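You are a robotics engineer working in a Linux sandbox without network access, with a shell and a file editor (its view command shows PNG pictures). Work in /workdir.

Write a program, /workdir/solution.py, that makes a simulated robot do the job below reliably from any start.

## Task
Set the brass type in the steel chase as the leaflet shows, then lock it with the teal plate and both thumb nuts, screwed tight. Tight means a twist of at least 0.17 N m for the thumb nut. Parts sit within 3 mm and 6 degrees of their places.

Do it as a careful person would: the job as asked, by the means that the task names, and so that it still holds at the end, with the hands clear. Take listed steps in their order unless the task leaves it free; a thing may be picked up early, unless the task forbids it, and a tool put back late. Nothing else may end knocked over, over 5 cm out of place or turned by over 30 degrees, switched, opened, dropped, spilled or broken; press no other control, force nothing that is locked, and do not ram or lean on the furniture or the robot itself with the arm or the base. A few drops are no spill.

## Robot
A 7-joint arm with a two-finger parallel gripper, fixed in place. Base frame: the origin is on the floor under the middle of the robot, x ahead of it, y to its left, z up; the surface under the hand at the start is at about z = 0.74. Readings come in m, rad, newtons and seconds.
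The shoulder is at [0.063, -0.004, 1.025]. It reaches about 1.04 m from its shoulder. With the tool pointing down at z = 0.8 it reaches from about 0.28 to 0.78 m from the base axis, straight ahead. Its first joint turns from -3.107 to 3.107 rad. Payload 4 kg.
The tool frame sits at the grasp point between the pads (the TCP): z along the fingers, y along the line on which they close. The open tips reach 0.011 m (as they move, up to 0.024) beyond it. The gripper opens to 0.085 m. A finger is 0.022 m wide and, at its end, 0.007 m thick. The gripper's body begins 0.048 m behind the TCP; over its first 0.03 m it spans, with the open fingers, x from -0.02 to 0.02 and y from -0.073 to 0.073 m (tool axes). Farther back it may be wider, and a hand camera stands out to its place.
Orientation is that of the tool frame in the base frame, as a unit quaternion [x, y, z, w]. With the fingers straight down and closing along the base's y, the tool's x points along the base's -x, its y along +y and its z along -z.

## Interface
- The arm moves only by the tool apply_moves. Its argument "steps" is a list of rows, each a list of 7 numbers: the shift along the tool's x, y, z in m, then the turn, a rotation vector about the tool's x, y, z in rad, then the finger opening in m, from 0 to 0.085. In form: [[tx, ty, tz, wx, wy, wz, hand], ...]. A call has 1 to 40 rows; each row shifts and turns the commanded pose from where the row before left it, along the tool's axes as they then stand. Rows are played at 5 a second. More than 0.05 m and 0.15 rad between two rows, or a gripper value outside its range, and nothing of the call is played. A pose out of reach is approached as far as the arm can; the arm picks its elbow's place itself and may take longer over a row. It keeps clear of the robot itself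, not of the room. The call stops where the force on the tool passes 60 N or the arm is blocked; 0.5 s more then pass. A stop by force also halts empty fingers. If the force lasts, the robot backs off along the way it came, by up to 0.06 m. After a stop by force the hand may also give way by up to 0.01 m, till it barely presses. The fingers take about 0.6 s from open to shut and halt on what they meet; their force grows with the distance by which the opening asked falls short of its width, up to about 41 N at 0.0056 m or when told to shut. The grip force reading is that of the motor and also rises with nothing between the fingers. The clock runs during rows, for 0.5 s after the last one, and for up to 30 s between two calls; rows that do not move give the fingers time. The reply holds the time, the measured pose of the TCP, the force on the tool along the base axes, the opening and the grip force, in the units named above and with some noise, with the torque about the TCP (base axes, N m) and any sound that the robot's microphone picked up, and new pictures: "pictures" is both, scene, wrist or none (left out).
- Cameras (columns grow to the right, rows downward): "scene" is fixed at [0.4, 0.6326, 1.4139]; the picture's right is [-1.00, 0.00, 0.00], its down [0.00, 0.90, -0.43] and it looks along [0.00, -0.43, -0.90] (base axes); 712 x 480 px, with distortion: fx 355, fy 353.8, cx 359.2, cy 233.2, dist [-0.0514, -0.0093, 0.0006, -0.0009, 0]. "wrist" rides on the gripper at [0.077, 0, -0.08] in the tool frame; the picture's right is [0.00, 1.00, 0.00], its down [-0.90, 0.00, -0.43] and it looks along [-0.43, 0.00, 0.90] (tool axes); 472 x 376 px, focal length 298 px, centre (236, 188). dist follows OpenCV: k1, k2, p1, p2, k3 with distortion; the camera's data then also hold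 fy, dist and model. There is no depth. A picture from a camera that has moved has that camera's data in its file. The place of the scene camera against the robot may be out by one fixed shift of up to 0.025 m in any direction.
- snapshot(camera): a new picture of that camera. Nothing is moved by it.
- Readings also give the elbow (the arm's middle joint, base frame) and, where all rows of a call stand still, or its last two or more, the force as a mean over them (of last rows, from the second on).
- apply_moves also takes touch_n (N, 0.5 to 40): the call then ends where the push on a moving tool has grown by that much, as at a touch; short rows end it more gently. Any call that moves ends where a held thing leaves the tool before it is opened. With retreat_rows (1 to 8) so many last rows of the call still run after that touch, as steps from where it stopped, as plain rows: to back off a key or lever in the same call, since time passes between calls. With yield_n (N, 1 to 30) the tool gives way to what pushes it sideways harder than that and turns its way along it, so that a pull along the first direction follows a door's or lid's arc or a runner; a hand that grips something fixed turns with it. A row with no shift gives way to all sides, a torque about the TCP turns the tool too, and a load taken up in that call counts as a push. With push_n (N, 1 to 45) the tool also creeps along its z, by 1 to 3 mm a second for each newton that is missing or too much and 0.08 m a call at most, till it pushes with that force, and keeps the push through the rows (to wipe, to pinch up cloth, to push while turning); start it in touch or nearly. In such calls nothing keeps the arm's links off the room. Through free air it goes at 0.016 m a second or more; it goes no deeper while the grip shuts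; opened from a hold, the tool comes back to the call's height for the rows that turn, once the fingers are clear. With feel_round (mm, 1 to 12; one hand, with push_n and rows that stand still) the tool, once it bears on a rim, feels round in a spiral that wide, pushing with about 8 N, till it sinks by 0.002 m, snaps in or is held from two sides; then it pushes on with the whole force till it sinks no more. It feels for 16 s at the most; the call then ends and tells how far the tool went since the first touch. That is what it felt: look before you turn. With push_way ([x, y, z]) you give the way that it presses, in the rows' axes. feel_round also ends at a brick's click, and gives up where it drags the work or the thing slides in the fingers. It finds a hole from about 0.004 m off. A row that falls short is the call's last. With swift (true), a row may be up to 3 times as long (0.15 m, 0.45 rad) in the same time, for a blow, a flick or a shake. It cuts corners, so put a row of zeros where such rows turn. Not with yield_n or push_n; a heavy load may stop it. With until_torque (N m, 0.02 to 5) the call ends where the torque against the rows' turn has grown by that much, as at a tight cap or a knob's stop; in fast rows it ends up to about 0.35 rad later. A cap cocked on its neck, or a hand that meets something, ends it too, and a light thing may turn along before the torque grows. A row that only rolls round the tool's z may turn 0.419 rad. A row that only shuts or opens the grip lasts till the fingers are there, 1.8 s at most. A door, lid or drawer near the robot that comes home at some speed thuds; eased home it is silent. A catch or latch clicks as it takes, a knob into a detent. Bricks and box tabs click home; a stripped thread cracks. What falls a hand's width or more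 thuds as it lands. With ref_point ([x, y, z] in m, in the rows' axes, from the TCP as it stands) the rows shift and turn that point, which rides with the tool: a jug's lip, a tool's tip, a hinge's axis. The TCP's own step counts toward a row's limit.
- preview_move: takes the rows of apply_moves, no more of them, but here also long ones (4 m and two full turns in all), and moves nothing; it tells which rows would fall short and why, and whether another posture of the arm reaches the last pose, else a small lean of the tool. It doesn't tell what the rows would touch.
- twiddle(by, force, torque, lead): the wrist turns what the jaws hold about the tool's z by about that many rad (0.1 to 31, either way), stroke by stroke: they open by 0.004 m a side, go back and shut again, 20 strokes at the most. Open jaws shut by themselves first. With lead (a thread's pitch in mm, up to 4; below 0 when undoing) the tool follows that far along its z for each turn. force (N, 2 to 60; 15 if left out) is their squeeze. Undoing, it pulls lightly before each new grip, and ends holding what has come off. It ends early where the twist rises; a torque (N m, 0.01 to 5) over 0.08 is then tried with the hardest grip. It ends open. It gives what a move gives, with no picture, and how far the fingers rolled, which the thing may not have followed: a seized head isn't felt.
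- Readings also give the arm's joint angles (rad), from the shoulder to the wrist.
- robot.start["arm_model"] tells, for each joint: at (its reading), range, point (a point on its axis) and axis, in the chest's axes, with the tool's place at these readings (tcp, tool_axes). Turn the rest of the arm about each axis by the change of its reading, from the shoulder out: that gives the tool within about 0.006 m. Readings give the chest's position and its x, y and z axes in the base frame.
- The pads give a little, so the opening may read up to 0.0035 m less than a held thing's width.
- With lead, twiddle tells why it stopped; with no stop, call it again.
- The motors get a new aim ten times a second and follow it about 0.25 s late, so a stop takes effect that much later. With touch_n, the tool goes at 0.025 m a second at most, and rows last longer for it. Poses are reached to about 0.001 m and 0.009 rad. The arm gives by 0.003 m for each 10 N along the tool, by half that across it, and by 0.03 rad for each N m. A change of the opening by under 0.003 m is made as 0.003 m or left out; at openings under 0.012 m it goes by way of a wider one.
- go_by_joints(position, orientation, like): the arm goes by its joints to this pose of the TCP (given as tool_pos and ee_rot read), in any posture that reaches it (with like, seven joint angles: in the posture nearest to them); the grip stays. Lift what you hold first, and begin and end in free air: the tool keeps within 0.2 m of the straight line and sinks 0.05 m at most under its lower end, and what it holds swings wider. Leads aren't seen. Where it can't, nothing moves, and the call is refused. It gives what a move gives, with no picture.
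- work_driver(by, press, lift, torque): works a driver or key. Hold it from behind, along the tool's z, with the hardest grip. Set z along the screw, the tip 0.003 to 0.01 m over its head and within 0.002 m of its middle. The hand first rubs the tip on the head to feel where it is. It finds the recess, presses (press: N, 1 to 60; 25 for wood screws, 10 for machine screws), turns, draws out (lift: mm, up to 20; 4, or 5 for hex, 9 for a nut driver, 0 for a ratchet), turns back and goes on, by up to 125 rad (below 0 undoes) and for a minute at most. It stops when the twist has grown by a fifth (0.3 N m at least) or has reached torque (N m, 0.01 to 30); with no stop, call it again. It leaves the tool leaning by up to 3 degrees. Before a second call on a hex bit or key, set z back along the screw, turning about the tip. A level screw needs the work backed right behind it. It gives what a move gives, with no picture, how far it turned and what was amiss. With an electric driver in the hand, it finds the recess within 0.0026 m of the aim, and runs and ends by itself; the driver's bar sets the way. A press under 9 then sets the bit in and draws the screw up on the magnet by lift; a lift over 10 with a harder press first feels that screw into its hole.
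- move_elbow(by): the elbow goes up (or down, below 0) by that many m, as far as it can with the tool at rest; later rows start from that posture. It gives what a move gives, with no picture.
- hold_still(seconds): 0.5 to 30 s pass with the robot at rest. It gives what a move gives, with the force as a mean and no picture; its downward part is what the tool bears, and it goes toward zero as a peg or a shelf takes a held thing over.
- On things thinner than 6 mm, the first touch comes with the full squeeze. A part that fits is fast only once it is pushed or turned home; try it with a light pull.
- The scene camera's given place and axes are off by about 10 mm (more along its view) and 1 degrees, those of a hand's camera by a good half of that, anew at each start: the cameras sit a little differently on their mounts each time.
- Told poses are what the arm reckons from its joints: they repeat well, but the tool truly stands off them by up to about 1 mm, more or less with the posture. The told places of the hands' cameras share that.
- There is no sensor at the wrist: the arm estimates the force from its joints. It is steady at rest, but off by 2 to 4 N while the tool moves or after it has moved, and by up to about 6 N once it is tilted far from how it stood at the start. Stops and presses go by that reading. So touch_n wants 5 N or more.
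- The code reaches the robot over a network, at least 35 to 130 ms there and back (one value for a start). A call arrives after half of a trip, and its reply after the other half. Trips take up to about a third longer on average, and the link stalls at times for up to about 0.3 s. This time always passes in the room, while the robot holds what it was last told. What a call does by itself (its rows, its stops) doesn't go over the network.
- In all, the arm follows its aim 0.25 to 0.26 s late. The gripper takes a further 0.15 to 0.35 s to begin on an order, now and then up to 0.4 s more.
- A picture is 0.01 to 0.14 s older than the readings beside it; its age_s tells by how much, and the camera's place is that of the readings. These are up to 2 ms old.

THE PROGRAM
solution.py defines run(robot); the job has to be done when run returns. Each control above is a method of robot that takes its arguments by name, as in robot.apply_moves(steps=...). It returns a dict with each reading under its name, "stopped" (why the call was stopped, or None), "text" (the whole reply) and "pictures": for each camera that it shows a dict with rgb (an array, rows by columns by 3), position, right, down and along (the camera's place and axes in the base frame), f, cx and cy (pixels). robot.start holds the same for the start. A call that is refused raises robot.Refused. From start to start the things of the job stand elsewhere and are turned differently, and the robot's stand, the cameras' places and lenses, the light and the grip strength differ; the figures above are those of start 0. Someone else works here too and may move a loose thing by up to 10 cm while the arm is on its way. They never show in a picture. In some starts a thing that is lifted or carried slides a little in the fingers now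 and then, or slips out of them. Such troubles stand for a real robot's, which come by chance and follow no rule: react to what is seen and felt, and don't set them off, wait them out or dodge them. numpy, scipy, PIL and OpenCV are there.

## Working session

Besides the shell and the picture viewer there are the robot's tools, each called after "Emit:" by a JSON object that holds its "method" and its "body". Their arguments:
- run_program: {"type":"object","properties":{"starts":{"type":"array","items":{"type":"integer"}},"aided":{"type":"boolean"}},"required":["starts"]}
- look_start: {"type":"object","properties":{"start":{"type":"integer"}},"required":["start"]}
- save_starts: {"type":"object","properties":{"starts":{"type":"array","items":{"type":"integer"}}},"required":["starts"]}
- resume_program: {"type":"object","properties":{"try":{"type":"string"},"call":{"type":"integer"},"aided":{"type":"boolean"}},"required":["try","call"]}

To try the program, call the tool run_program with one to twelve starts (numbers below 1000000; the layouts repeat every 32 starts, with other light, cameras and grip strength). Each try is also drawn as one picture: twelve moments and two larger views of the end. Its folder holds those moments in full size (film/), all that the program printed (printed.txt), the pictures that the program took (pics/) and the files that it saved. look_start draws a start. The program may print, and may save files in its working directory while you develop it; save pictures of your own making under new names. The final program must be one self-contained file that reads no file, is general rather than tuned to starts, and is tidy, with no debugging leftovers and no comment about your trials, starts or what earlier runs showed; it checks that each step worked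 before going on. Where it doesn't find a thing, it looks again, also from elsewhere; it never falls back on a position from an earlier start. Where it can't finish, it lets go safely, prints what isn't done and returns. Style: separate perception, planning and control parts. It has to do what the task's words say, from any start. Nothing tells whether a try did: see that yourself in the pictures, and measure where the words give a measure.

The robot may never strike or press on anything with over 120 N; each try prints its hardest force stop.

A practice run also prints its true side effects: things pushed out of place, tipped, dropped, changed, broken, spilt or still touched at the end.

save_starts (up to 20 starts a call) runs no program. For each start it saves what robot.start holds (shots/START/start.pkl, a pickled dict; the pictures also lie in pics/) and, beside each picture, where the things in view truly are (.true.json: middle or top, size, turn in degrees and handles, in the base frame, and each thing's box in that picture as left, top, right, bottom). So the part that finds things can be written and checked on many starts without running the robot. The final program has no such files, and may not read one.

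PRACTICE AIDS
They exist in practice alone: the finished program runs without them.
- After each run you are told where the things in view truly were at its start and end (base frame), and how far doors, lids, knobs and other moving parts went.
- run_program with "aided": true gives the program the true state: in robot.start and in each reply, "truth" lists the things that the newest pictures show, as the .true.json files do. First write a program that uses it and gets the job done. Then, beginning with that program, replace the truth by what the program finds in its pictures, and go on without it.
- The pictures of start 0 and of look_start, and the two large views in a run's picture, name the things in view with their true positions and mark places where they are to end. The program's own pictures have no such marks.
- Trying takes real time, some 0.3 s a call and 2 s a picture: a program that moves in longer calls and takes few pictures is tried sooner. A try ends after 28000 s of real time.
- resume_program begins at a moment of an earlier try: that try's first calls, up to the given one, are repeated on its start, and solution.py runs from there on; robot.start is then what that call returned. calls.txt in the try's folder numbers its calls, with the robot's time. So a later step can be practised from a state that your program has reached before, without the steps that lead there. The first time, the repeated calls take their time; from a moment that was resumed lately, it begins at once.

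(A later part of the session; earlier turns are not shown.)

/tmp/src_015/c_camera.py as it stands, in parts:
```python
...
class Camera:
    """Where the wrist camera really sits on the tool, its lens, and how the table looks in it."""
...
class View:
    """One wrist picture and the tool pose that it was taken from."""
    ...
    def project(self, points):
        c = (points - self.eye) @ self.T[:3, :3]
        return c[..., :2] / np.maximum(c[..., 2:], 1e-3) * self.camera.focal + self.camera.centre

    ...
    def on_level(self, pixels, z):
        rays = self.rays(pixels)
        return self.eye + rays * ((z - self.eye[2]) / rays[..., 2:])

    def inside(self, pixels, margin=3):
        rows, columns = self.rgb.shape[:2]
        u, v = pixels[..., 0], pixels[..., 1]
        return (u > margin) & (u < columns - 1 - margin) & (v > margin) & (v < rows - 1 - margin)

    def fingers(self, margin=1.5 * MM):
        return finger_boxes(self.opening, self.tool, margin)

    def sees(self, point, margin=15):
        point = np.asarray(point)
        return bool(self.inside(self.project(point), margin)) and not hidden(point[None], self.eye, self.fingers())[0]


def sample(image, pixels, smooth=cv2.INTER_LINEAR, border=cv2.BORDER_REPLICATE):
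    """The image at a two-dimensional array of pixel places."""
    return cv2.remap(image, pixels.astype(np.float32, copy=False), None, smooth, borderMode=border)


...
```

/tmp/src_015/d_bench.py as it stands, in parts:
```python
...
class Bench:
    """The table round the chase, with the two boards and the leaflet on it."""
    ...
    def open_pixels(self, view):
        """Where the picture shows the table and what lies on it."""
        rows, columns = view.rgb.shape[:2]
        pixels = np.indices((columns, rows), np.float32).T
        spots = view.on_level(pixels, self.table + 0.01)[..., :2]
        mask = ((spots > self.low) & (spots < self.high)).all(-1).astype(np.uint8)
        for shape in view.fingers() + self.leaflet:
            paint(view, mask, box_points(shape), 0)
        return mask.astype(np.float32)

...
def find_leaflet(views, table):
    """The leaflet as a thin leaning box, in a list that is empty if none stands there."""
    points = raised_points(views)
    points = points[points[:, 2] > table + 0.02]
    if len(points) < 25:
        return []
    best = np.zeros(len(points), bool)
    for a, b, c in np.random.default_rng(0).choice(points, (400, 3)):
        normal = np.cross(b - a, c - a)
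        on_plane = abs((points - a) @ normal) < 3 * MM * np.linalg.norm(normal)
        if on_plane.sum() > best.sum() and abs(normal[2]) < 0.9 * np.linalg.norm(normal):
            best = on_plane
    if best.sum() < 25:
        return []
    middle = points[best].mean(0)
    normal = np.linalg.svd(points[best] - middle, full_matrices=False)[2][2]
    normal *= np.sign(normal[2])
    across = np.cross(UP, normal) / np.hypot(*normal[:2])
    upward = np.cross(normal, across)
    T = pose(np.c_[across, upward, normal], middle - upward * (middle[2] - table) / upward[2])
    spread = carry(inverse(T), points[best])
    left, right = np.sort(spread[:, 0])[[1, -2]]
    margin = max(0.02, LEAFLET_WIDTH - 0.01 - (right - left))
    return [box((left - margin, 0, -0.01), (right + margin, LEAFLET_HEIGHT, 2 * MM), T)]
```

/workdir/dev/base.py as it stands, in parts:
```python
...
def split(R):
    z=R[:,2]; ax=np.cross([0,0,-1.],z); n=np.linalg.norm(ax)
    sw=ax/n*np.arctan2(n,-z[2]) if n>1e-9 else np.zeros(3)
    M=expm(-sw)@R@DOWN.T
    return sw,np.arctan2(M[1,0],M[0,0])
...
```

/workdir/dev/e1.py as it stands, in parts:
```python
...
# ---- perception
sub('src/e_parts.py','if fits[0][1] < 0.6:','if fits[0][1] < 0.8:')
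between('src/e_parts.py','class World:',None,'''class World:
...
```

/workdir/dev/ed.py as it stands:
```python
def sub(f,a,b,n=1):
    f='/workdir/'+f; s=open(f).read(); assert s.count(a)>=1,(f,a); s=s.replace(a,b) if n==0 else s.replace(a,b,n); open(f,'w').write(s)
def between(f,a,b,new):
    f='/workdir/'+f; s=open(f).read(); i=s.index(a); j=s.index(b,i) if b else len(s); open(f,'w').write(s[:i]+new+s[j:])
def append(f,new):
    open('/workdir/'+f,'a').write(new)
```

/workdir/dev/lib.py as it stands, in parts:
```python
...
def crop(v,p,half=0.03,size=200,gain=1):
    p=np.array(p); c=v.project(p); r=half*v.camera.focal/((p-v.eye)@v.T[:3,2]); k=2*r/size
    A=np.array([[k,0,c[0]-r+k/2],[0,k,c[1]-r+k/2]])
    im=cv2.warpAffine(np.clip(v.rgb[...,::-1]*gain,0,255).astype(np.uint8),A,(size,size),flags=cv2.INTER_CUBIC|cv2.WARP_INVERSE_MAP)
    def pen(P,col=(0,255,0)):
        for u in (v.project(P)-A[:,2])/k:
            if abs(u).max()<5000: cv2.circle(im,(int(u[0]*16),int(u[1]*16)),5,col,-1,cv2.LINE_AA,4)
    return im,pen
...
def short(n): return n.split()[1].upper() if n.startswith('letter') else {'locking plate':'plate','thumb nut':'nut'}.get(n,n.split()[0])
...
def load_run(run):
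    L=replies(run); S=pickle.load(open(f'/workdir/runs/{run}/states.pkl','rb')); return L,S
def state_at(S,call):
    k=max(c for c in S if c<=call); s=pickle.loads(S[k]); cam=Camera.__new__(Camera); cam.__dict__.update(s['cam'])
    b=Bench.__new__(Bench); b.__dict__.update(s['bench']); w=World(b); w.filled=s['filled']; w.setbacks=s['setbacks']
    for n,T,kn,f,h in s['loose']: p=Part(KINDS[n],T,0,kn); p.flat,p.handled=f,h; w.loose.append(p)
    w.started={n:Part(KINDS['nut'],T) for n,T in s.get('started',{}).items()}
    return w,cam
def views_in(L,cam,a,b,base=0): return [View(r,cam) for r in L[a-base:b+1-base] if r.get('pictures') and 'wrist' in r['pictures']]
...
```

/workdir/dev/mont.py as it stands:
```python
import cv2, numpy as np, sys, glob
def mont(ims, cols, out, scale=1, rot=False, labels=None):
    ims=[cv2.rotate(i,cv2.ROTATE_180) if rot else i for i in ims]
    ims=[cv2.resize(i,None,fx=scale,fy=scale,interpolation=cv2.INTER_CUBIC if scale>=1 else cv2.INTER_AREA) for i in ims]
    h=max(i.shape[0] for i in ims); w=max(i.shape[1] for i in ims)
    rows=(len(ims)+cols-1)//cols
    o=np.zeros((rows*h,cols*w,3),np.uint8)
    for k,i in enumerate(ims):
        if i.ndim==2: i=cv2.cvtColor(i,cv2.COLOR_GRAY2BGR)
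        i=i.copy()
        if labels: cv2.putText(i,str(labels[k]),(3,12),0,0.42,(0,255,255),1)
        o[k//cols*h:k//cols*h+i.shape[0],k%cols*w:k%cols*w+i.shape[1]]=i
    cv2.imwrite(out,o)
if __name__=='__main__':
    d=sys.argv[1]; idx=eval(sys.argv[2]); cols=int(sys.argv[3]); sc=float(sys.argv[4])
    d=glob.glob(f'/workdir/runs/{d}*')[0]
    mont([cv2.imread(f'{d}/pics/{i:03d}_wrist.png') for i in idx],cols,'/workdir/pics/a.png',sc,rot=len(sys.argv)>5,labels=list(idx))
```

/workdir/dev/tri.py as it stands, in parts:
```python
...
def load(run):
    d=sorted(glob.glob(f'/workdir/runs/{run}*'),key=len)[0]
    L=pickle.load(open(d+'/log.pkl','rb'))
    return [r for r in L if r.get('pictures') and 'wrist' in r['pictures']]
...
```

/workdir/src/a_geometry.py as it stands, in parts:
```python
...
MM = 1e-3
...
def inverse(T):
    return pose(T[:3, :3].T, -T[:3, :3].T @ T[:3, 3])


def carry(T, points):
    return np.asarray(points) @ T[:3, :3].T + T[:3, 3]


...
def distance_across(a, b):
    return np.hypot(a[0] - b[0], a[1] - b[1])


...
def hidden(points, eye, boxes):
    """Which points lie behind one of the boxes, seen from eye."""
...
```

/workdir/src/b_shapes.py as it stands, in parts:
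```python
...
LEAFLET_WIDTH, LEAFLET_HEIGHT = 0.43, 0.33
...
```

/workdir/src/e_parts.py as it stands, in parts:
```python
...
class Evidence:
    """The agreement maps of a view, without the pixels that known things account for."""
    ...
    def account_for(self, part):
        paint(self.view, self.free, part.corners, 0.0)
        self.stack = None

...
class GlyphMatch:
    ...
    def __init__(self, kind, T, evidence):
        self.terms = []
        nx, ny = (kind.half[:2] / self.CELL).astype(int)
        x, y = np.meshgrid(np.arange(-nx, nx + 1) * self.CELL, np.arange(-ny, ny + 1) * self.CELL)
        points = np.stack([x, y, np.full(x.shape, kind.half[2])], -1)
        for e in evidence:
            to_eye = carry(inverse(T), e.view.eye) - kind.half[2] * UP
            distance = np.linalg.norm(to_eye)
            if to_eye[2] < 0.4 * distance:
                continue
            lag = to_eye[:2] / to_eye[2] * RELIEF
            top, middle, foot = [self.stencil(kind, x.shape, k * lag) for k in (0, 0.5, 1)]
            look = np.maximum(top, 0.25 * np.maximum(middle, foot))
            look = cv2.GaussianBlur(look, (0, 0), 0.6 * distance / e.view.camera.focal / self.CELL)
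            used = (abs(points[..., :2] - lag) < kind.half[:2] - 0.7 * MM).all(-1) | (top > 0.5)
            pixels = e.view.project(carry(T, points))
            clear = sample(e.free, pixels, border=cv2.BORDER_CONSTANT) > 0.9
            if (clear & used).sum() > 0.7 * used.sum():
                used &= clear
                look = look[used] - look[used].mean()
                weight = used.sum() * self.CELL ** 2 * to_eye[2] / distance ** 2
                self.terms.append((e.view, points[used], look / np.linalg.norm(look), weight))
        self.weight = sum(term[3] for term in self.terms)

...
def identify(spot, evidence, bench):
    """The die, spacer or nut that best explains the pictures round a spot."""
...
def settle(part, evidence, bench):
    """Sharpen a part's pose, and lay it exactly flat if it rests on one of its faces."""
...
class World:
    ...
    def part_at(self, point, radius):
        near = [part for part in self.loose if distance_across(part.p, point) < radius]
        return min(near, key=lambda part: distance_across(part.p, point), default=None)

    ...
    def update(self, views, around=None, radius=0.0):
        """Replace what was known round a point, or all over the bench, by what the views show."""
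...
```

View /tmp/o.png

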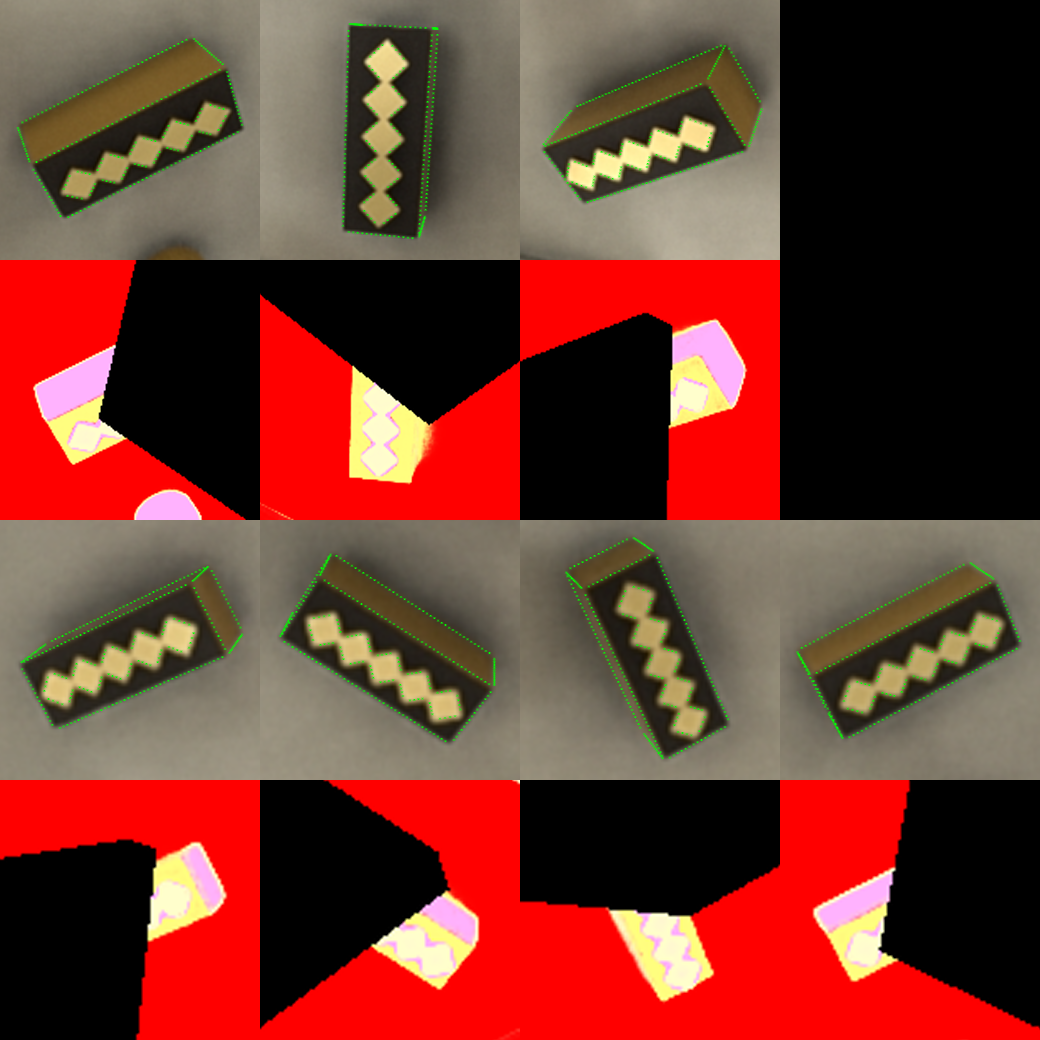

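```bash
cd /workdir/dev; cat > t44.py <<'E'
from lib import *
out=[]
for s in (2,3,4,5,6,7,8,10,12,13,21,30):
    L,S=load_run(f'017_start{s}'); k=min(S); w,cam=state_at(S,k)
    V=views_in(L,cam,0,k); H=[v for v in V if v.eye[2]>1.0][:7]
    T,half=w.bench.leaflet[0]
    u,t=np.meshgrid(np.arange(-.36,.36,.002),np.arange(.2,-.2,-.002)); P=carry(T,np.stack([u,t,0*u+.004],-1))
    tot=np.zeros(u.shape+(3,)); n=np.zeros(u.shape)
    for v in H:
        px=v.project(P); ok=v.inside(px)&~hidden(P.reshape(-1,3),v.eye,v.fingers(.004)).reshape(u.shape)
        tot+=sample(v.rgb,px)*ok[...,None]; n+=ok
    im=(tot/np.maximum(n,1)[...,None])[...,::-1].clip(0,255).astype(np.uint8).copy()
    cv2.rectangle(im,(int(180-half[0]/.002),int(100-half[1]/.002)),(int(180+half[0]/.002),int(100+half[1]/.002)),(0,0,255))
    cv2.putText(im,str(s),(2,14),0,.5,(0,255,0)); out.append(im); print(s,len(H),half,T[:3,3]-w.bench.middle,T[:3,2])
cv2.imwrite('/tmp/o.png',np.vstack([np.hstack(out[i:i+3]) for i in range(0,12,3)]))
E
python3 t44.py
```

```text
2 7 [0.26  0.165 0.006] [0.284 0.022 0.129] [-0.852  0.159  0.498]
3 7 [0.226 0.165 0.006] [0.26  0.033 0.129] [-0.864 -0.031  0.503]
4 7 [0.224 0.165 0.006] [0.286 0.002 0.129] [-0.867 -0.001  0.499]
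5 7 [0.223 0.165 0.006] [0.285 0.003 0.129] [-0.864 -0.052  0.5  ]
6 7 [0.225 0.165 0.006] [ 0.267 -0.029  0.129] [-0.864 -0.015  0.502]
7 7 [0.226 0.165 0.006] [0.29  0.016 0.128] [-0.861 -0.074  0.504]
8 7 [0.224 0.165 0.006] [0.274 0.068 0.129] [-0.866 -0.018  0.5  ]
10 7 [0.228 0.165 0.006] [0.261 0.006 0.128] [-0.856 -0.106  0.506]
12 7 [0.226 0.165 0.006] [0.293 0.074 0.129] [-0.864  0.051  0.5  ]
13 7 [0.226 0.165 0.006] [ 0.287 -0.014  0.129] [-0.865 -0.029  0.501]
21 7 [0.224 0.165 0.006] [ 0.283 -0.019  0.129] [-0.865  0.002  0.502]
30 7 [0.228 0.165 0.006] [0.24  0.088 0.128] [-0.863 -0.015  0.505]
```

View /tmp/o.png

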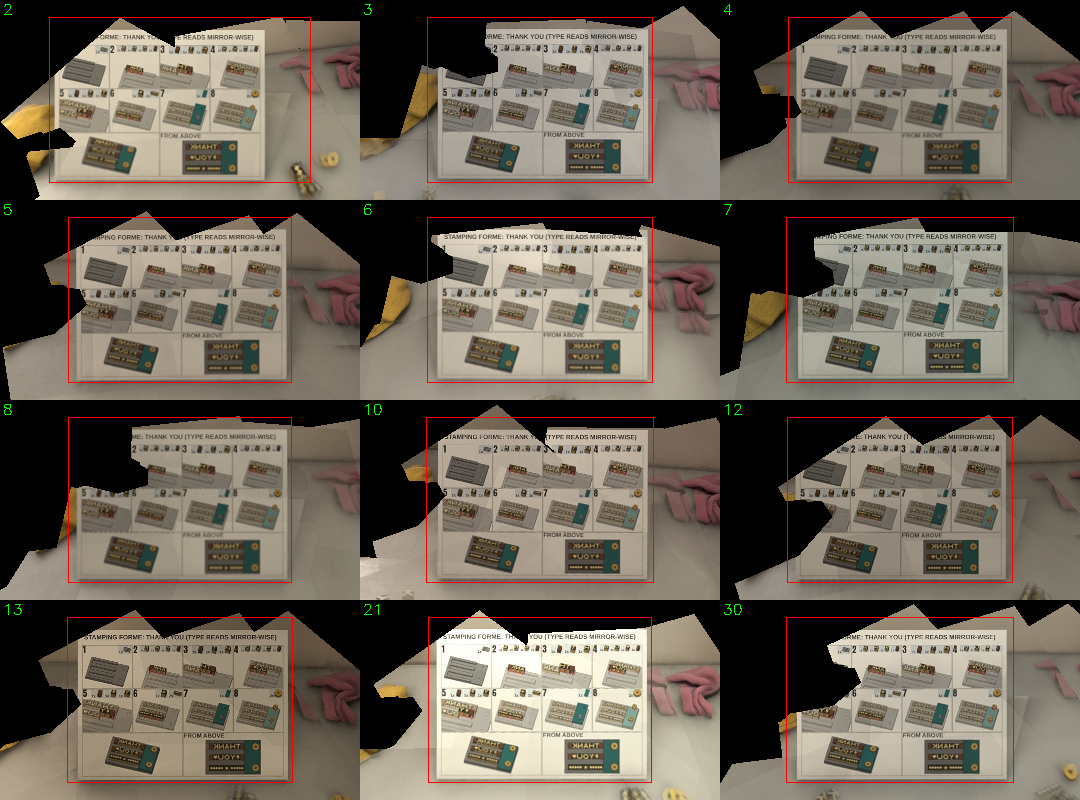

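```bash
cd /workdir/dev; cat > t45.py <<'E'
from lib import *
L,S=load_run('017_start6')
w,cam=state_at(S,450); out=[]
for a,b in ((451,459),):
  V=views_in(L,cam,a,b); ev=[Evidence(v,w.bench) for v in V]; spot=np.array([.647,-.045,.751]); bench=w.bench; evidence=ev
  stay=[p for p in w.loose if distance_across(p.p,(.638,-.033,0))>.03]
  print([(p.kind.name,p.p) for p in stay])
  for e,p in itertools.product(ev,stay): e.account_for(p)
  ims=[]
  for e in ev:
    v2=copy.copy(e.view); v2.rgb=v2.rgb*(0.4+0.6*e.free[...,None])
    ims.append(crop(v2,spot,0.06,260,1.3)[0])
  out.append(np.hstack((ims+[np.zeros((260,260,3),np.uint8)]*3)[:4]))
V=[v for v in views_in(L,cam,34,72) if v.sees(spot,5)]; ims=[]
for v in V:
    v2=copy.copy(v); v2.rgb=v2.rgb*(0.4+0.6*w.bench.open_pixels(v)[...,None]); ims.append(crop(v2,spot,0.06,260,1.3)[0])
out.append(np.hstack((ims+[np.zeros((260,260,3),np.uint8)]*3)[:4]))
cv2.imwrite('/tmp/o.png',np.vstack(out)); print(w.bench.leaflet,w.bench.middle,len(V))
E
python3 t45.py
```

```text
[('plate', array([ 0.391, -0.342,  0.75 ])), ('K', array([0.481, 0.411, 0.749])), ('nut', array([ 0.541, -0.262,  0.751])), ('star', array([0.464, 0.274, 0.757])), ('nut', array([ 0.504, -0.374,  0.748])), ('leaf', array([0.567, 0.404, 0.751])), ('border', array([ 0.506, -0.203,  0.757])), ('star', array([ 0.657, -0.058,  0.751])), ('Y', array([0.502, 0.245, 0.757])), ('spacer', array([0.403, 0.007, 0.749]))]
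[(array([[ 0.018,  0.502, -0.864,  0.778],
       [-1.   ,  0.009, -0.015, -0.01 ],
       [ 0.   ,  0.865,  0.502,  0.88 ],
       [ 0.   ,  0.   ,  0.   ,  1.   ]]), array([0.225, 0.165, 0.006]))] [0.512 0.019 0.751] 3
```

View /tmp/o.png

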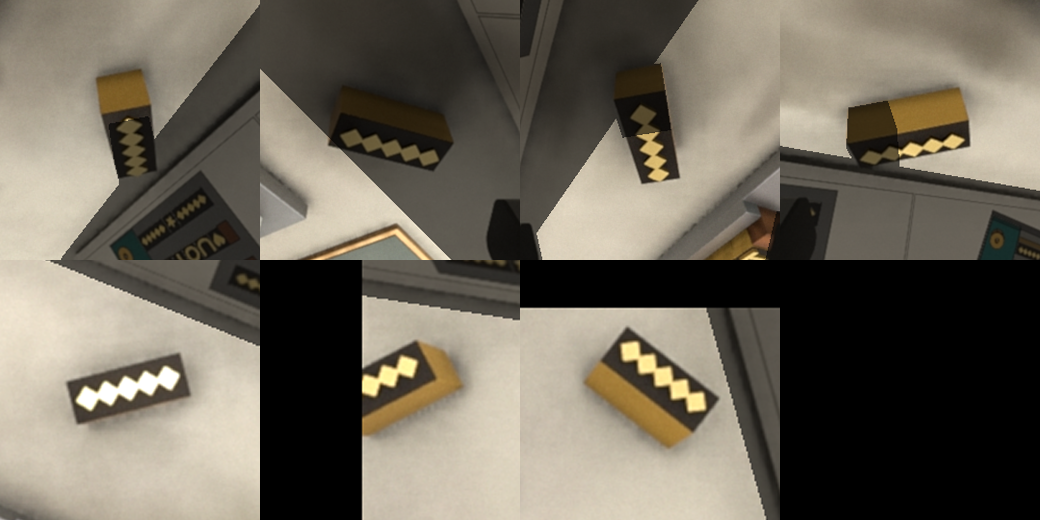

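```bash
cd /workdir; cat src/c_camera.py | sed -n 1,150p; grep -n "def hidden" -A16 src/a_geometry.py
```

```text
# =============================================================================
# Perception: pictures and edges
# =============================================================================

class Camera:
    """Where the wrist camera really sits on the tool, its lens, and how the table looks in it."""

    def __init__(self, picture):
        self.mount = CAMERA_MOUNT
        self.focal = picture["f"]
        self.centre = np.array([picture["cx"], picture["cy"]]) - 0.5
        self.table_colour = None


class View:
    """One wrist picture and the tool pose that it was taken from."""

    def __init__(self, reply, camera):
        picture = reply["pictures"]["wrist"]
        u, _, v = np.linalg.svd(np.array([picture["right"], picture["down"], picture["along"]]).T)
        self.tool = pose(u @ v, picture["position"]) @ inverse(CAMERA_MOUNT)
        self.opening = reply["opening"]
        self.rgb = picture["rgb"].astype(np.float32)
        self.light = np.minimum(self.rgb[..., 0], self.rgb[..., 1]) ** np.float32(1.5)
        self.camera = camera
        self.mount_at(camera.mount)

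    def mount_at(self, mount):
        self.T = self.tool @ mount
        self.eye = self.T[:3, 3]

    def project(self, points):
        c = (points - self.eye) @ self.T[:3, :3]
        return c[..., :2] / np.maximum(c[..., 2:], 1e-3) * self.camera.focal + self.camera.centre

    def rays(self, pixels):
        xy = (np.asarray(pixels, float) - self.camera.centre) / self.camera.focal
        return np.concatenate([xy, np.ones(xy.shape[:-1] + (1,))], -1) @ self.T[:3, :3].T

    def on_level(self, pixels, z):
        rays = self.rays(pixels)
        return self.eye + rays * ((z - self.eye[2]) / rays[..., 2:])

    def inside(self, pixels, margin=3):
        rows, columns = self.rgb.shape[:2]
        u, v = pixels[..., 0], pixels[..., 1]
        return (u > margin) & (u < columns - 1 - margin) & (v > margin) & (v < rows - 1 - margin)

    def fingers(self, margin=1.5 * MM):
        return finger_boxes(self.opening, self.tool, margin)

    def sees(self, point, margin=15):
        point = np.asarray(point)
        return bool(self.inside(self.project(point), margin)) and not hidden(point[None], self.eye, self.fingers())[0]


def sample(image, pixels, smooth=cv2.INTER_LINEAR, border=cv2.BORDER_REPLICATE):
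    """The image at a two-dimensional array of pixel places."""
    return cv2.remap(image, pixels.astype(np.float32, copy=False), None, smooth, borderMode=border)


def find_edges(view, points, ways, numbers, covers, reach):
    """Search the picture across model edges, up to reach pixels to each side.

    Returns the points used, where the edges were found, their normals and their weights.
    """
    pixels = view.project(points)
    used = np.nonzero(view.inside(pixels) & ~hidden(points, view.eye, covers))[0]
    if len(used) < 3:
        return used[:0], np.zeros((0, 2)), np.zeros((0, 2)), np.zeros(0)
    pixels, numbers = pixels[used], numbers[used]
    along = view.project(points[used] + 1e-4 * ways[used]) - pixels
    along /= np.linalg.norm(along, axis=1, keepdims=True) + 1e-12
    across = np.c_[-along[:, 1], along[:, 0]]

    a, b = cKDTree(pixels).query_pairs(5, output_type="ndarray").T
    gap = abs(((pixels[a] - pixels[b]) * across[a]).sum(1))
    beside = gap > 0.3 + 0.35 * abs(((pixels[a] - pixels[b]) * along[a]).sum(1))
    close = (numbers[a] != numbers[b]) & (abs((along[a] * along[b]).sum(1)) > 0.9) & beside & (gap < 3)
    alone = np.ones(len(used))
    alone[a[close]] = alone[b[close]] = 0.05

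    steps = np.arange(-reach - 1.5, reach + 1.51, 0.5)
    line = pixels[:, None] + steps[None, :, None] * across[:, None]
    profile = sum(sample(view.rgb, line + j * along[:, None], cv2.INTER_CUBIC) for j in (-1.2, 0, 1.2)) / 3
    slope = np.linalg.norm(profile[:, 3:] - profile[:, :-3], axis=2) / 1.5
    places = (steps[3:] + steps[:-3]) / 2
    peaks = (slope[:, 1:-1] >= slope[:, :-2]) & (slope[:, 1:-1] > slope[:, 2:])
    best = (np.sqrt(slope[:, 1:-1]) * peaks * np.exp(-(places[1:-1] / reach) ** 2)).argmax(1) + 1
    row = np.arange(len(best))
    before, peak, after = slope[row, best - 1], slope[row, best], slope[row, best + 1]
    offset = places[best] + 0.25 * (before - after) / np.minimum(before - 2 * peak + after, -1e-6)
    weight = peaks[row, best - 1] * peak ** 2 / (peak ** 2 + 25) * alone
    return used, pixels + np.clip(offset, -reach, reach)[:, None] * across, across, weight


def edge_misses(view, points, found):
    used, pixels, across, _ = found
    return ((view.project(points[used]) - pixels) * across).sum(1)


def robust_step(misses, x, weights, stiffness, reach):
    """One Gauss-Newton step on misses(x) that discounts outliers; stiffness draws x to zero."""
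    r = misses(x)
    J = np.array([(misses(x + d) - r) / 1e-5 for d in np.eye(len(x)) * 1e-5]).T
    step = np.zeros(len(x))
    for _ in range(6):
        w = weights / (1 + ((r + J @ step) / (reach / 5)) ** 2)
        step = -np.linalg.solve(J.T @ (J * w[:, None]) + np.diag(stiffness), J.T @ (w * r) + stiffness * x)
    return x + step


def freely(length, angle):
    return np.array([length] * 3 + [angle] * 3)


def levelly(length, angle):
    return np.array([length, length, 1e-7, 1e-7, 1e-7, angle])


def fit_edges(views, T, edges, blocks, slack, covers=(), reaches=(4, 3, 2, 2), axes=np.eye(3)):
    """Move a shape until its edges lie on those in the pictures.

    Returns its pose and the share of its edges that were found. slack is the expected size of
    the correction along and about each of the axes.
    """
    points, ways, numbers = edges

    def moved(step):
        return pose(turn(axes @ step[3:]) @ T[:3, :3], T[:3, 3] + axes @ step[:3])

    def misses(step):
        placed = carry(moved(step), points)
        return np.concatenate([edge_misses(v, placed, f) for v, f in zip(views, found)])

    x = np.zeros(6)
    for reach in reaches:
        now = moved(x)
        boxes = [box(low, high, now) for low, high in blocks] + list(covers)
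        found = [find_edges(v, carry(now, points), ways @ now[:3, :3].T, numbers, boxes + v.fingers(), reach)
                 for v in views]
        weights = np.concatenate([f[3] for f in found])
        if weights.sum() < 8:
            return T, 0.0
        x = robust_step(misses, x, weights, 1 / np.square(slack), reach)
    return moved(x), float(np.mean((abs(misses(x)) < 0.7) & (weights > 0.02)))


120:def hidden(points, eye, boxes):
121-    """Which points lie behind one of the boxes, seen from eye."""
122-    out = np.zeros(len(points), bool)
123-    for T, half in boxes:
124-        start = (points - T[:3, 3]) @ T[:3, :3]
125-        way = (eye - T[:3, 3]) @ T[:3, :3] - start
126-        way = np.where(abs(way) < 1e-12, 1e-12, way)
127-        a, b = (3e-5 - half - start) / way, (half - 3e-5 - start) / way
128-        out |= np.maximum(np.minimum(a, b).max(1), 0) < np.minimum(np.maximum(a, b).min(1), 1)
129-    return out
130-
131-
132-def along_lines(lines, step):
133-    """Points on the lines, clear of their ends, with their directions and line numbers."""
134-    points, ways, numbers = [], [], []
135-    for k, (a, b) in enumerate(np.array(lines, float)):
136-        length = np.linalg.norm(b - a)
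```

```bash
cd /workdir/dev; nproc; cp -r ../src /tmp/src_017; cat > reg.py <<'E'
"""Regression of the finder on logged examine events and first surveys."""
import os; os.environ['OMP_NUM_THREADS']=os.environ['OPENBLAS_NUM_THREADS']='1'
from lib import *
import re, multiprocessing as mp
cv2.setNumThreads(1)
def judge(p,t):
    if p is None: return 'MISSING'
    n=short(t['name']); d=(p.p-np.array(t['centre']))*1000; tl=np.degrees(p.tilt)
    if p.known and p.kind.name!=n: return 'WRONG %s'%p.kind.name
    if not p.known and t['tilt']<135: return 'UNREAD t%.0f'%tl
    if not p.known and ((p.kind.name=='border')!=(n=='border') or tl<160): return 'BADUNK %s t%.0f'%(p.kind.name,tl)
    if abs(d).max()>(1.7 if p.known else 2.5): return 'OFF %s t%.0f'%(d.round(1),tl)
    if n!='spacer' and abs(tl-t['tilt'])>5: return 'TILT %.0f'%tl
    if not p.known and not p.flat and t['tilt']>177: return 'NOTFLAT'
def one(run):
    L,S=load_run(run); out=[]; n=0; t0=time.process_time()
    k=min(S); w,cam=state_at(S,k); V=views_in(L,cam,0,k); H=[v for v in V if v.eye[2]>1.02]
    leaf=find_leaflet(H,w.bench.table)
    if 'e' in MODE:
      for line in open(f'/workdir/runs/{run}/dev.txt'):
        m=re.match(r'#(\d+) +examine (\S+)@\[\s*(-?\d+)\s+(-?\d+)\s+(-?\d+)\]',line)
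        if not m: continue
        b=int(m[1]); P=np.array(m.groups()[2:],float)*MM; a=b
        while L[a-1]['tag'] in('examine','raise_elbow') and a-1 not in S: a-=1
        w,cam=state_at(S,b-1); w.bench.leaflet=leaf; Vs=views_in(L,cam,a,b)
        T=[t for t in L[b].get('truth') or [] if distance_across(np.array(t['centre']),P)<.02 and distance_across(P,w.bench.middle)>.09]
        if not T or len(Vs)<2: continue
        if run=='017_start6' and b>700: continue
        t=min(T,key=lambda t:np.linalg.norm(np.array(t['centre'])-P))
        w.update(Vs,P,.03); r=judge(w.part_at(np.array(t['centre']),.012),t); n+=1
        if r: out.append(f"{run} #{a}-{b} {short(t['name'])} t{t['tilt']} {np.array(t['centre'])} {r}")
    if 's' in MODE:
        w,cam=state_at(S,k); w.bench.leaflet=leaf; w.loose=[]; idx=[i for i in range(k+1) if L[i]['tag']=='sweep' and L[i].get('pictures')]
        w.update([View(L[i],cam) for i in idx]); tr={}
        for i in idx:
            for t in L[i].get('truth') or []: tr[t['name'],tuple(np.round(t['centre'],2))]=t
        for t in tr.values():
            r=judge(w.part_at(np.array(t['centre']),.012),t)
            if r and not (r.startswith('UNREAD') and t['tilt']>45): out.append(f"{run} survey {short(t['name'])} t{t['tilt']} {np.array(t['centre'])} {r}")
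        from collections import Counter
        out.append(f"{run} survey {len(w.loose)} leaflet {leaf[0][1][0]:.3f} {dict(Counter(p.kind.name+('' if p.known else '?') for p in w.loose if p.kind.name in('nut','plate','border','spacer','star') or not p.known))}")
    return out,n,time.process_time()-t0
MODE=sys.argv[1]; pats=sys.argv[2:] or ['015_*','017_*']
runs=[os.path.basename(r) for p in pats for r in sorted(glob.glob('/workdir/runs/'+p)) if os.path.exists(r+'/states.pkl')]
with mp.Pool(os.cpu_count()) as pool: R=pool.map(one,runs,1)
for o,_,_ in R:
    for x in o: print(x)
print('events',sum(r[1] for r in R),'cpu',sum(r[2] for r in R))
E
time python3 reg.py es
```

```text
2
015_start0 #217-226 T t90 [0.565 0.187 0.748] UNREAD t175
015_start0 #359-367 U t90 [0.486 0.368 0.75 ] UNREAD t180
015_start0 #380-391 U t90 [0.462 0.342 0.75 ] UNREAD t90
015_start0 survey 20 leaflet 0.228 {'plate': 1, 'K?': 2, 'spacer': 4, 'border': 2, 'star': 1, 'nut': 2}
015_start1 #197-206 H t90 [0.706 0.184 0.75 ] UNREAD t90
015_start1 #217-225 H t90 [0.512 0.283 0.75 ] UNREAD t90
015_start1 #251-259 A t90 [0.702 0.459 0.75 ] UNREAD t180
015_start1 survey 20 leaflet 0.226 {'plate': 1, 'spacer': 4, 'K?': 2, 'border': 2, 'star': 1, 'nut': 2}
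015_start9 #366-377 heart t90 [0.713 0.2   0.748] UNREAD t90
015_start9 #484-495 Y t90 [0.72  0.265 0.749] UNREAD t180
015_start9 survey 20 leaflet 0.254 {'plate': 1, 'K?': 3, 'spacer': 4, 'nut': 2, 'border': 2, 'star': 1}
017_start10 #167-174 A t90 [0.413 0.417 0.75 ] UNREAD t180
017_start10 #381-387 U t20 [0.448 0.331 0.754] OFF [0.1 0.2 1.9] t22
017_start10 survey 20 leaflet 0.228 {'plate': 1, 'spacer': 4, 'border': 2, 'K?': 1, 'nut': 2, 'star': 1}
017_start12 #122-130 N t90 [0.717 0.287 0.75 ] UNREAD t180
017_start12 #141-149 N t90 [0.546 0.234 0.756] UNREAD t90
017_start12 survey 20 leaflet 0.226 {'plate': 1, 'spacer': 4, 'K?': 1, 'nut': 2, 'border': 2, 'star': 1}
017_start13 #96-104 N t90 [0.717 0.271 0.75 ] UNREAD t90
017_start13 #115-123 K t90 [0.719 0.311 0.749] UNREAD t180
017_start13 #143-151 K t90 [0.709 0.307 0.749] UNREAD t90
017_start13 survey 20 leaflet 0.226 {'plate': 1, 'border?': 1, 'spacer': 4, 'K?': 2, 'border': 1, 'nut': 2, 'star': 1}
017_start2 #216-223 T t90 [0.601 0.289 0.748] UNREAD t166
017_start2 #254-263 T t90 [0.414 0.396 0.748] UNREAD t170
017_start2 #492-501 O t90 [0.641 0.56  0.75 ] UNREAD t180
017_start2 survey 19 leaflet 0.252 {'plate': 1, 'spacer': 4, 'K?': 2, 'border': 1, 'nut': 2, 'star': 1}
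017_start21 survey 20 leaflet 0.224 {'plate': 1, 'spacer': 4, 'nut': 2, 'border': 2, 'star': 1}
017_start3 #312-321 U t90 [0.669 0.316 0.751] UNREAD t90
017_start3 #332-340 U t90 [0.435 0.373 0.751] UNREAD t90
017_start3 survey 20 leaflet 0.226 {'plate': 1, 'spacer': 4, 'K?': 1, 'star': 1, 'nut': 2, 'border': 2}
017_start30 #371-376 U t14 [0.499 0.251 0.755] OFF [-1.8 -0.1 -0.5] t14
017_start30 #481-488 leaf t0 [0.547 0.219 0.758] OFF [-1.7  0.2 -1.2] t0
017_start30 survey A t0 [0.566 0.335 0.758] OFF [-1.7 -0.1 -1.2] t0
017_start30 survey U t14 [0.499 0.251 0.755] OFF [-2.2  0.2 -0.6] t15
017_start30 survey Y t0 [0.602 0.195 0.758] OFF [-1.8 -0.1 -1.2] t0
017_start30 survey 20 leaflet 0.228 {'plate': 1, 'spacer': 4, 'border': 2, 'nut': 2, 'star': 1}
017_start4 survey 20 leaflet 0.224 {'plate': 1, 'spacer': 4, 'nut': 2, 'border': 2, 'star': 1}
017_start5 survey 20 leaflet 0.223 {'plate': 1, 'K?': 1, 'spacer': 4, 'nut': 2, 'border': 2}
017_start6 #471-479 O t90 [0.482 0.41  0.75 ] UNREAD t180
017_start6 #490-498 O t90 [0.397 0.411 0.75 ] UNREAD t180
017_start6 #529-540 O t90 [0.399 0.413 0.75 ] UNREAD t180
017_start6 #573-582 O t90 [0.399 0.413 0.75 ] UNREAD t180
017_start6 #617-627 O t90 [0.398 0.413 0.75 ] UNREAD t180
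017_start6 #661-673 O t90 [0.4   0.413 0.75 ] UNREAD t180
017_start6 survey 21 leaflet 0.225 {'plate': 1, 'K?': 2, 'spacer': 4, 'nut': 2, 'star': 2, 'border': 1}
017_start7 #157-168 A t90 [0.52 0.51 0.75] UNREAD t90
017_start7 #675-682 star t90 [0.419 0.232 0.749] UNREAD t90
017_start7 survey 20 leaflet 0.226 {'plate': 1, 'K?': 2, 'spacer': 4, 'border': 2, 'nut': 2}
017_start8 survey 20 leaflet 0.224 {'plate': 1, 'spacer': 4, 'border?': 1, 'nut': 2, 'border': 1, 'star': 1}
events 330 cpu 363.607806596
real	3m15.826s
user	5m50.227s
sys	0m16.172s
```

```bash
cd /workdir/dev; python3 - <<'E'
from ed import *
sub('src/d_bench.py','''        spots = view.on_level(pixels, self.table + 0.01)[..., :2]
        mask = ((spots > self.low) & (spots < self.high)).all(-1).astype(np.uint8)
        for shape in view.fingers() + self.leaflet:
''','''        spots = view.on_level(pixels, self.table + 0.01).reshape(-1, 3)
        inside = ((spots[:, :2] > self.low) & (spots[:, :2] < self.high)).all(1)
        mask = (inside & ~hidden(spots, view.eye, self.leaflet)).reshape(rows, columns).astype(np.uint8)
        for shape in view.fingers():
''')
sub('src/d_bench.py','points = points[points[:, 2] > table + 0.02]','points = points[points[:, 2] > table + 0.035]')
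sub('src/d_bench.py','''    spread = carry(inverse(T), points[best])
    left, right = np.sort(spread[:, 0])[[1, -2]]
''','''    spread = np.sort(carry(inverse(T), points[best])[:, 0])
    printed = max((spread[(spread >= left) & (spread < left + LEAFLET_WIDTH - 0.03)] for left in spread), key=len)
    left, right = printed[[1, -2]]
''')
E
cat > t46.py <<'E'
from lib import *
C='''015_start0 217 226;015_start0 359 367;015_start0 380 391;015_start1 197 206;015_start1 217 225;015_start1 251 259;015_start9 366 377;015_start9 484 495;017_start10 167 174;017_start12 122 130;017_start12 141 149;017_start13 96 104;017_start13 115 123;017_start13 143 151;017_start2 216 223;017_start2 254 263;017_start2 492 501;017_start3 312 321;017_start3 332 340;017_start6 471 479;017_start6 490 498;017_start6 573 582;017_start7 157 168;017_start7 675 682'''
import re
ims=[]; cache={}; D=[]
for c in C.split(';'):
    run,a,b=c.split(); a,b=int(a),int(b)
    if run not in cache: cache={run:load_run(run)}
    L,S=cache[run]; w,cam=state_at(S,b-1); V=views_in(L,cam,a,b)
    P=V[-1].on_level(cam.centre,w.bench.table+.01)
    t=min([t for t in L[b]['truth'] if t['tilt']>45],key=lambda t:np.linalg.norm(np.array(t['centre'])-P)); p=np.array(t['centre'])
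    def dark(v):
        im=crop(v,p,.012,40)[0].astype(float); return np.percentile(im[...,1],8)/np.median(v.rgb[...,1])
    v=min(V,key=dark); im=crop(v,p,.022,180,1.3)[0]; cv2.putText(im,f"{run[2:3]+run[9:]} {a} {short(t['name'])} n{len(V)}",(2,12),0,.45,(0,255,0)); ims.append(im)
    D.append((run,a,b,t,V,w))
cv2.imwrite('/tmp/o.png',np.vstack([np.hstack(ims[i:i+6]) for i in range(0,24,6)]))
pickle.dump([(r,a,b,t,[{k:x for k,x in v.__dict__.items() if k!='camera'} for v in V],V[0].camera.__dict__,w.bench.__dict__) for r,a,b,t,V,w in D],open('/tmp/side.pkl','wb'))
E
python3 t46.py
```

```text
(no output)
```

View /tmp/o.png

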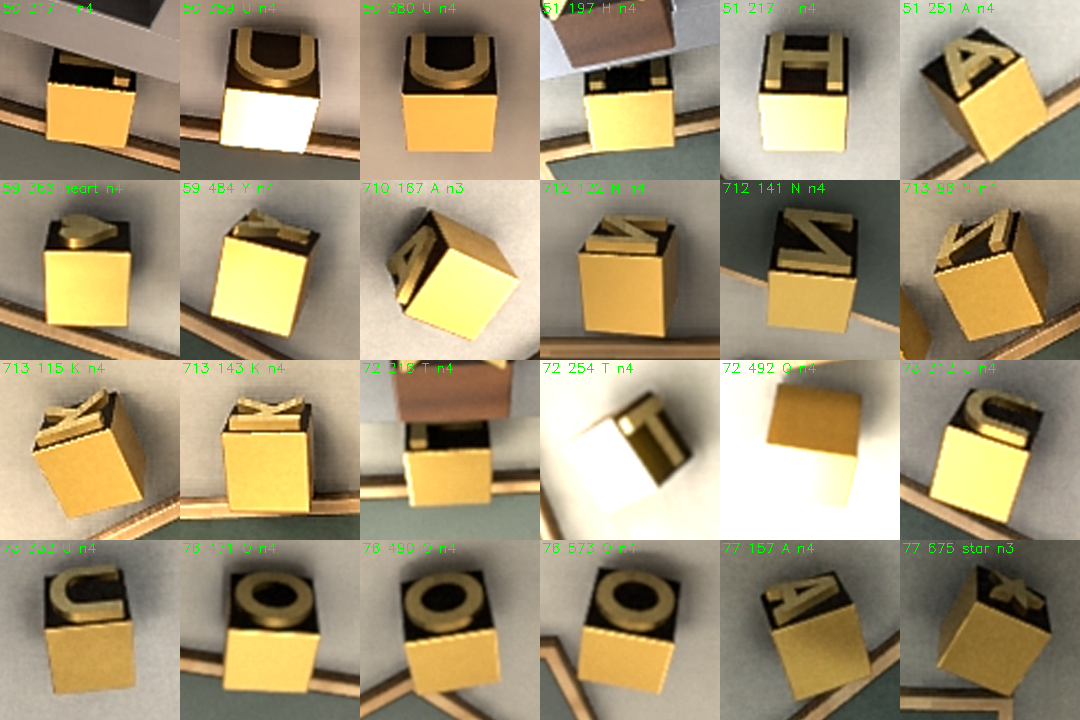

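```bash
cd /workdir/dev; python3 - <<'E'
from ed import *
f='src/e_parts.py'
sub(f,'''        points = np.stack([x, y, np.full(x.shape, kind.half[2])], -1)
        for e in evidence:''','''        points = np.stack([x, y, np.full(x.shape, kind.half[2])], -1)
        wall_light = 1.1 - 0.85 * max(T[2, 2], 0) ** 2
        for e in evidence:''')
sub(f,"if to_eye[2] < 0.4 * distance:","if to_eye[2] < 0.3 * distance:")
sub(f,"look = np.maximum(top, 0.25 * np.maximum(middle, foot))","look = top + wall_light * np.maximum(np.maximum(middle, foot) - top, 0)")
E
cat > t47.py <<'E'
from lib import *
cv2.setNumThreads(1)
D=pickle.load(open('/tmp/side.pkl','rb')); ok=0; t0=time.process_time()
for run,a,b,t,Vd,c,bd in D:
    cam=Camera.__new__(Camera); cam.__dict__.update(c); B=Bench.__new__(Bench); B.__dict__.update(bd); V=[]
    for d in Vd: v=View.__new__(View); v.__dict__.update(d); v.camera=cam; V.append(v)
    ev=[Evidence(v,B) for v in V]; p=np.array(t['centre']); P=identify(p+(.002,-.002,0),ev,B); P=settle(P,ev,B)
    good=P.known and P.kind.name==short(t['name']); ok+=good
    print(run,a,short(t['name']),'->',P.kind.name+('' if P.known else '?'),'t%.0f'%np.degrees(P.tilt),((P.p-p)*1000).round(1),'' if good else 'xxx')
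print(ok,len(D),time.process_time()-t0)
E
python3 t47.py
```

```text
015_start0 217 T -> K? t175 [-0.1  0.1 -1.9] xxx
015_start0 359 U -> U t90 [-0.7 -0.3 -0.2] 
015_start0 380 U -> U t90 [-0.   0.3 -0.2] 
015_start1 197 H -> K? t90 [-0.9 -1.2 -1.4] xxx
015_start1 217 H -> H t90 [ 0.1 -0.2 -0.6] 
015_start1 251 A -> Y t90 [-0.3  0.  -0.6] xxx
015_start9 366 heart -> heart t90 [ 0.4  0.6 -0.6] 
015_start9 484 Y -> K? t180 [-0.7  0.4  2. ] xxx
017_start10 167 A -> K? t90 [-1.3 -0.5  0.5] xxx
017_start12 122 N -> K? t180 [-1.1 -0.2  1.2] xxx
017_start12 141 N -> K? t90 [ 0.5  0.3 -1.1] xxx
017_start13 96 N -> K? t90 [ 0.4 -0.1  0.1] xxx
017_start13 115 K -> K? t180 [-1.  -0.1  2.6] xxx
017_start13 143 K -> K? t180 [-1.8  0.   2.6] xxx
017_start2 216 T -> K? t175 [ 0.4  0.5 -2.1] xxx
017_start2 254 T -> T t90 [-0.8 -0.2 -0.3] 
017_start2 492 O -> K? t180 [-1.  -0.8  1. ] xxx
017_start3 312 U -> K? t90 [ 0.8  0.4 -1.4] xxx
017_start3 332 U -> K? t90 [-0.2  0.5 -2.2] xxx
017_start6 471 O -> K? t180 [-0.1 -1.   0.9] xxx
017_start6 490 O -> K? t180 [ 1.  -0.2  0.9] xxx
017_start6 573 O -> K? t180 [0.5 0.2 0.9] xxx
017_start7 157 A -> K? t180 [ 0.2 -1.2  1.3] xxx
017_start7 675 star -> Y t90 [-1.1 -1.5  0.8] xxx
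5 24 31.400433997999997
```

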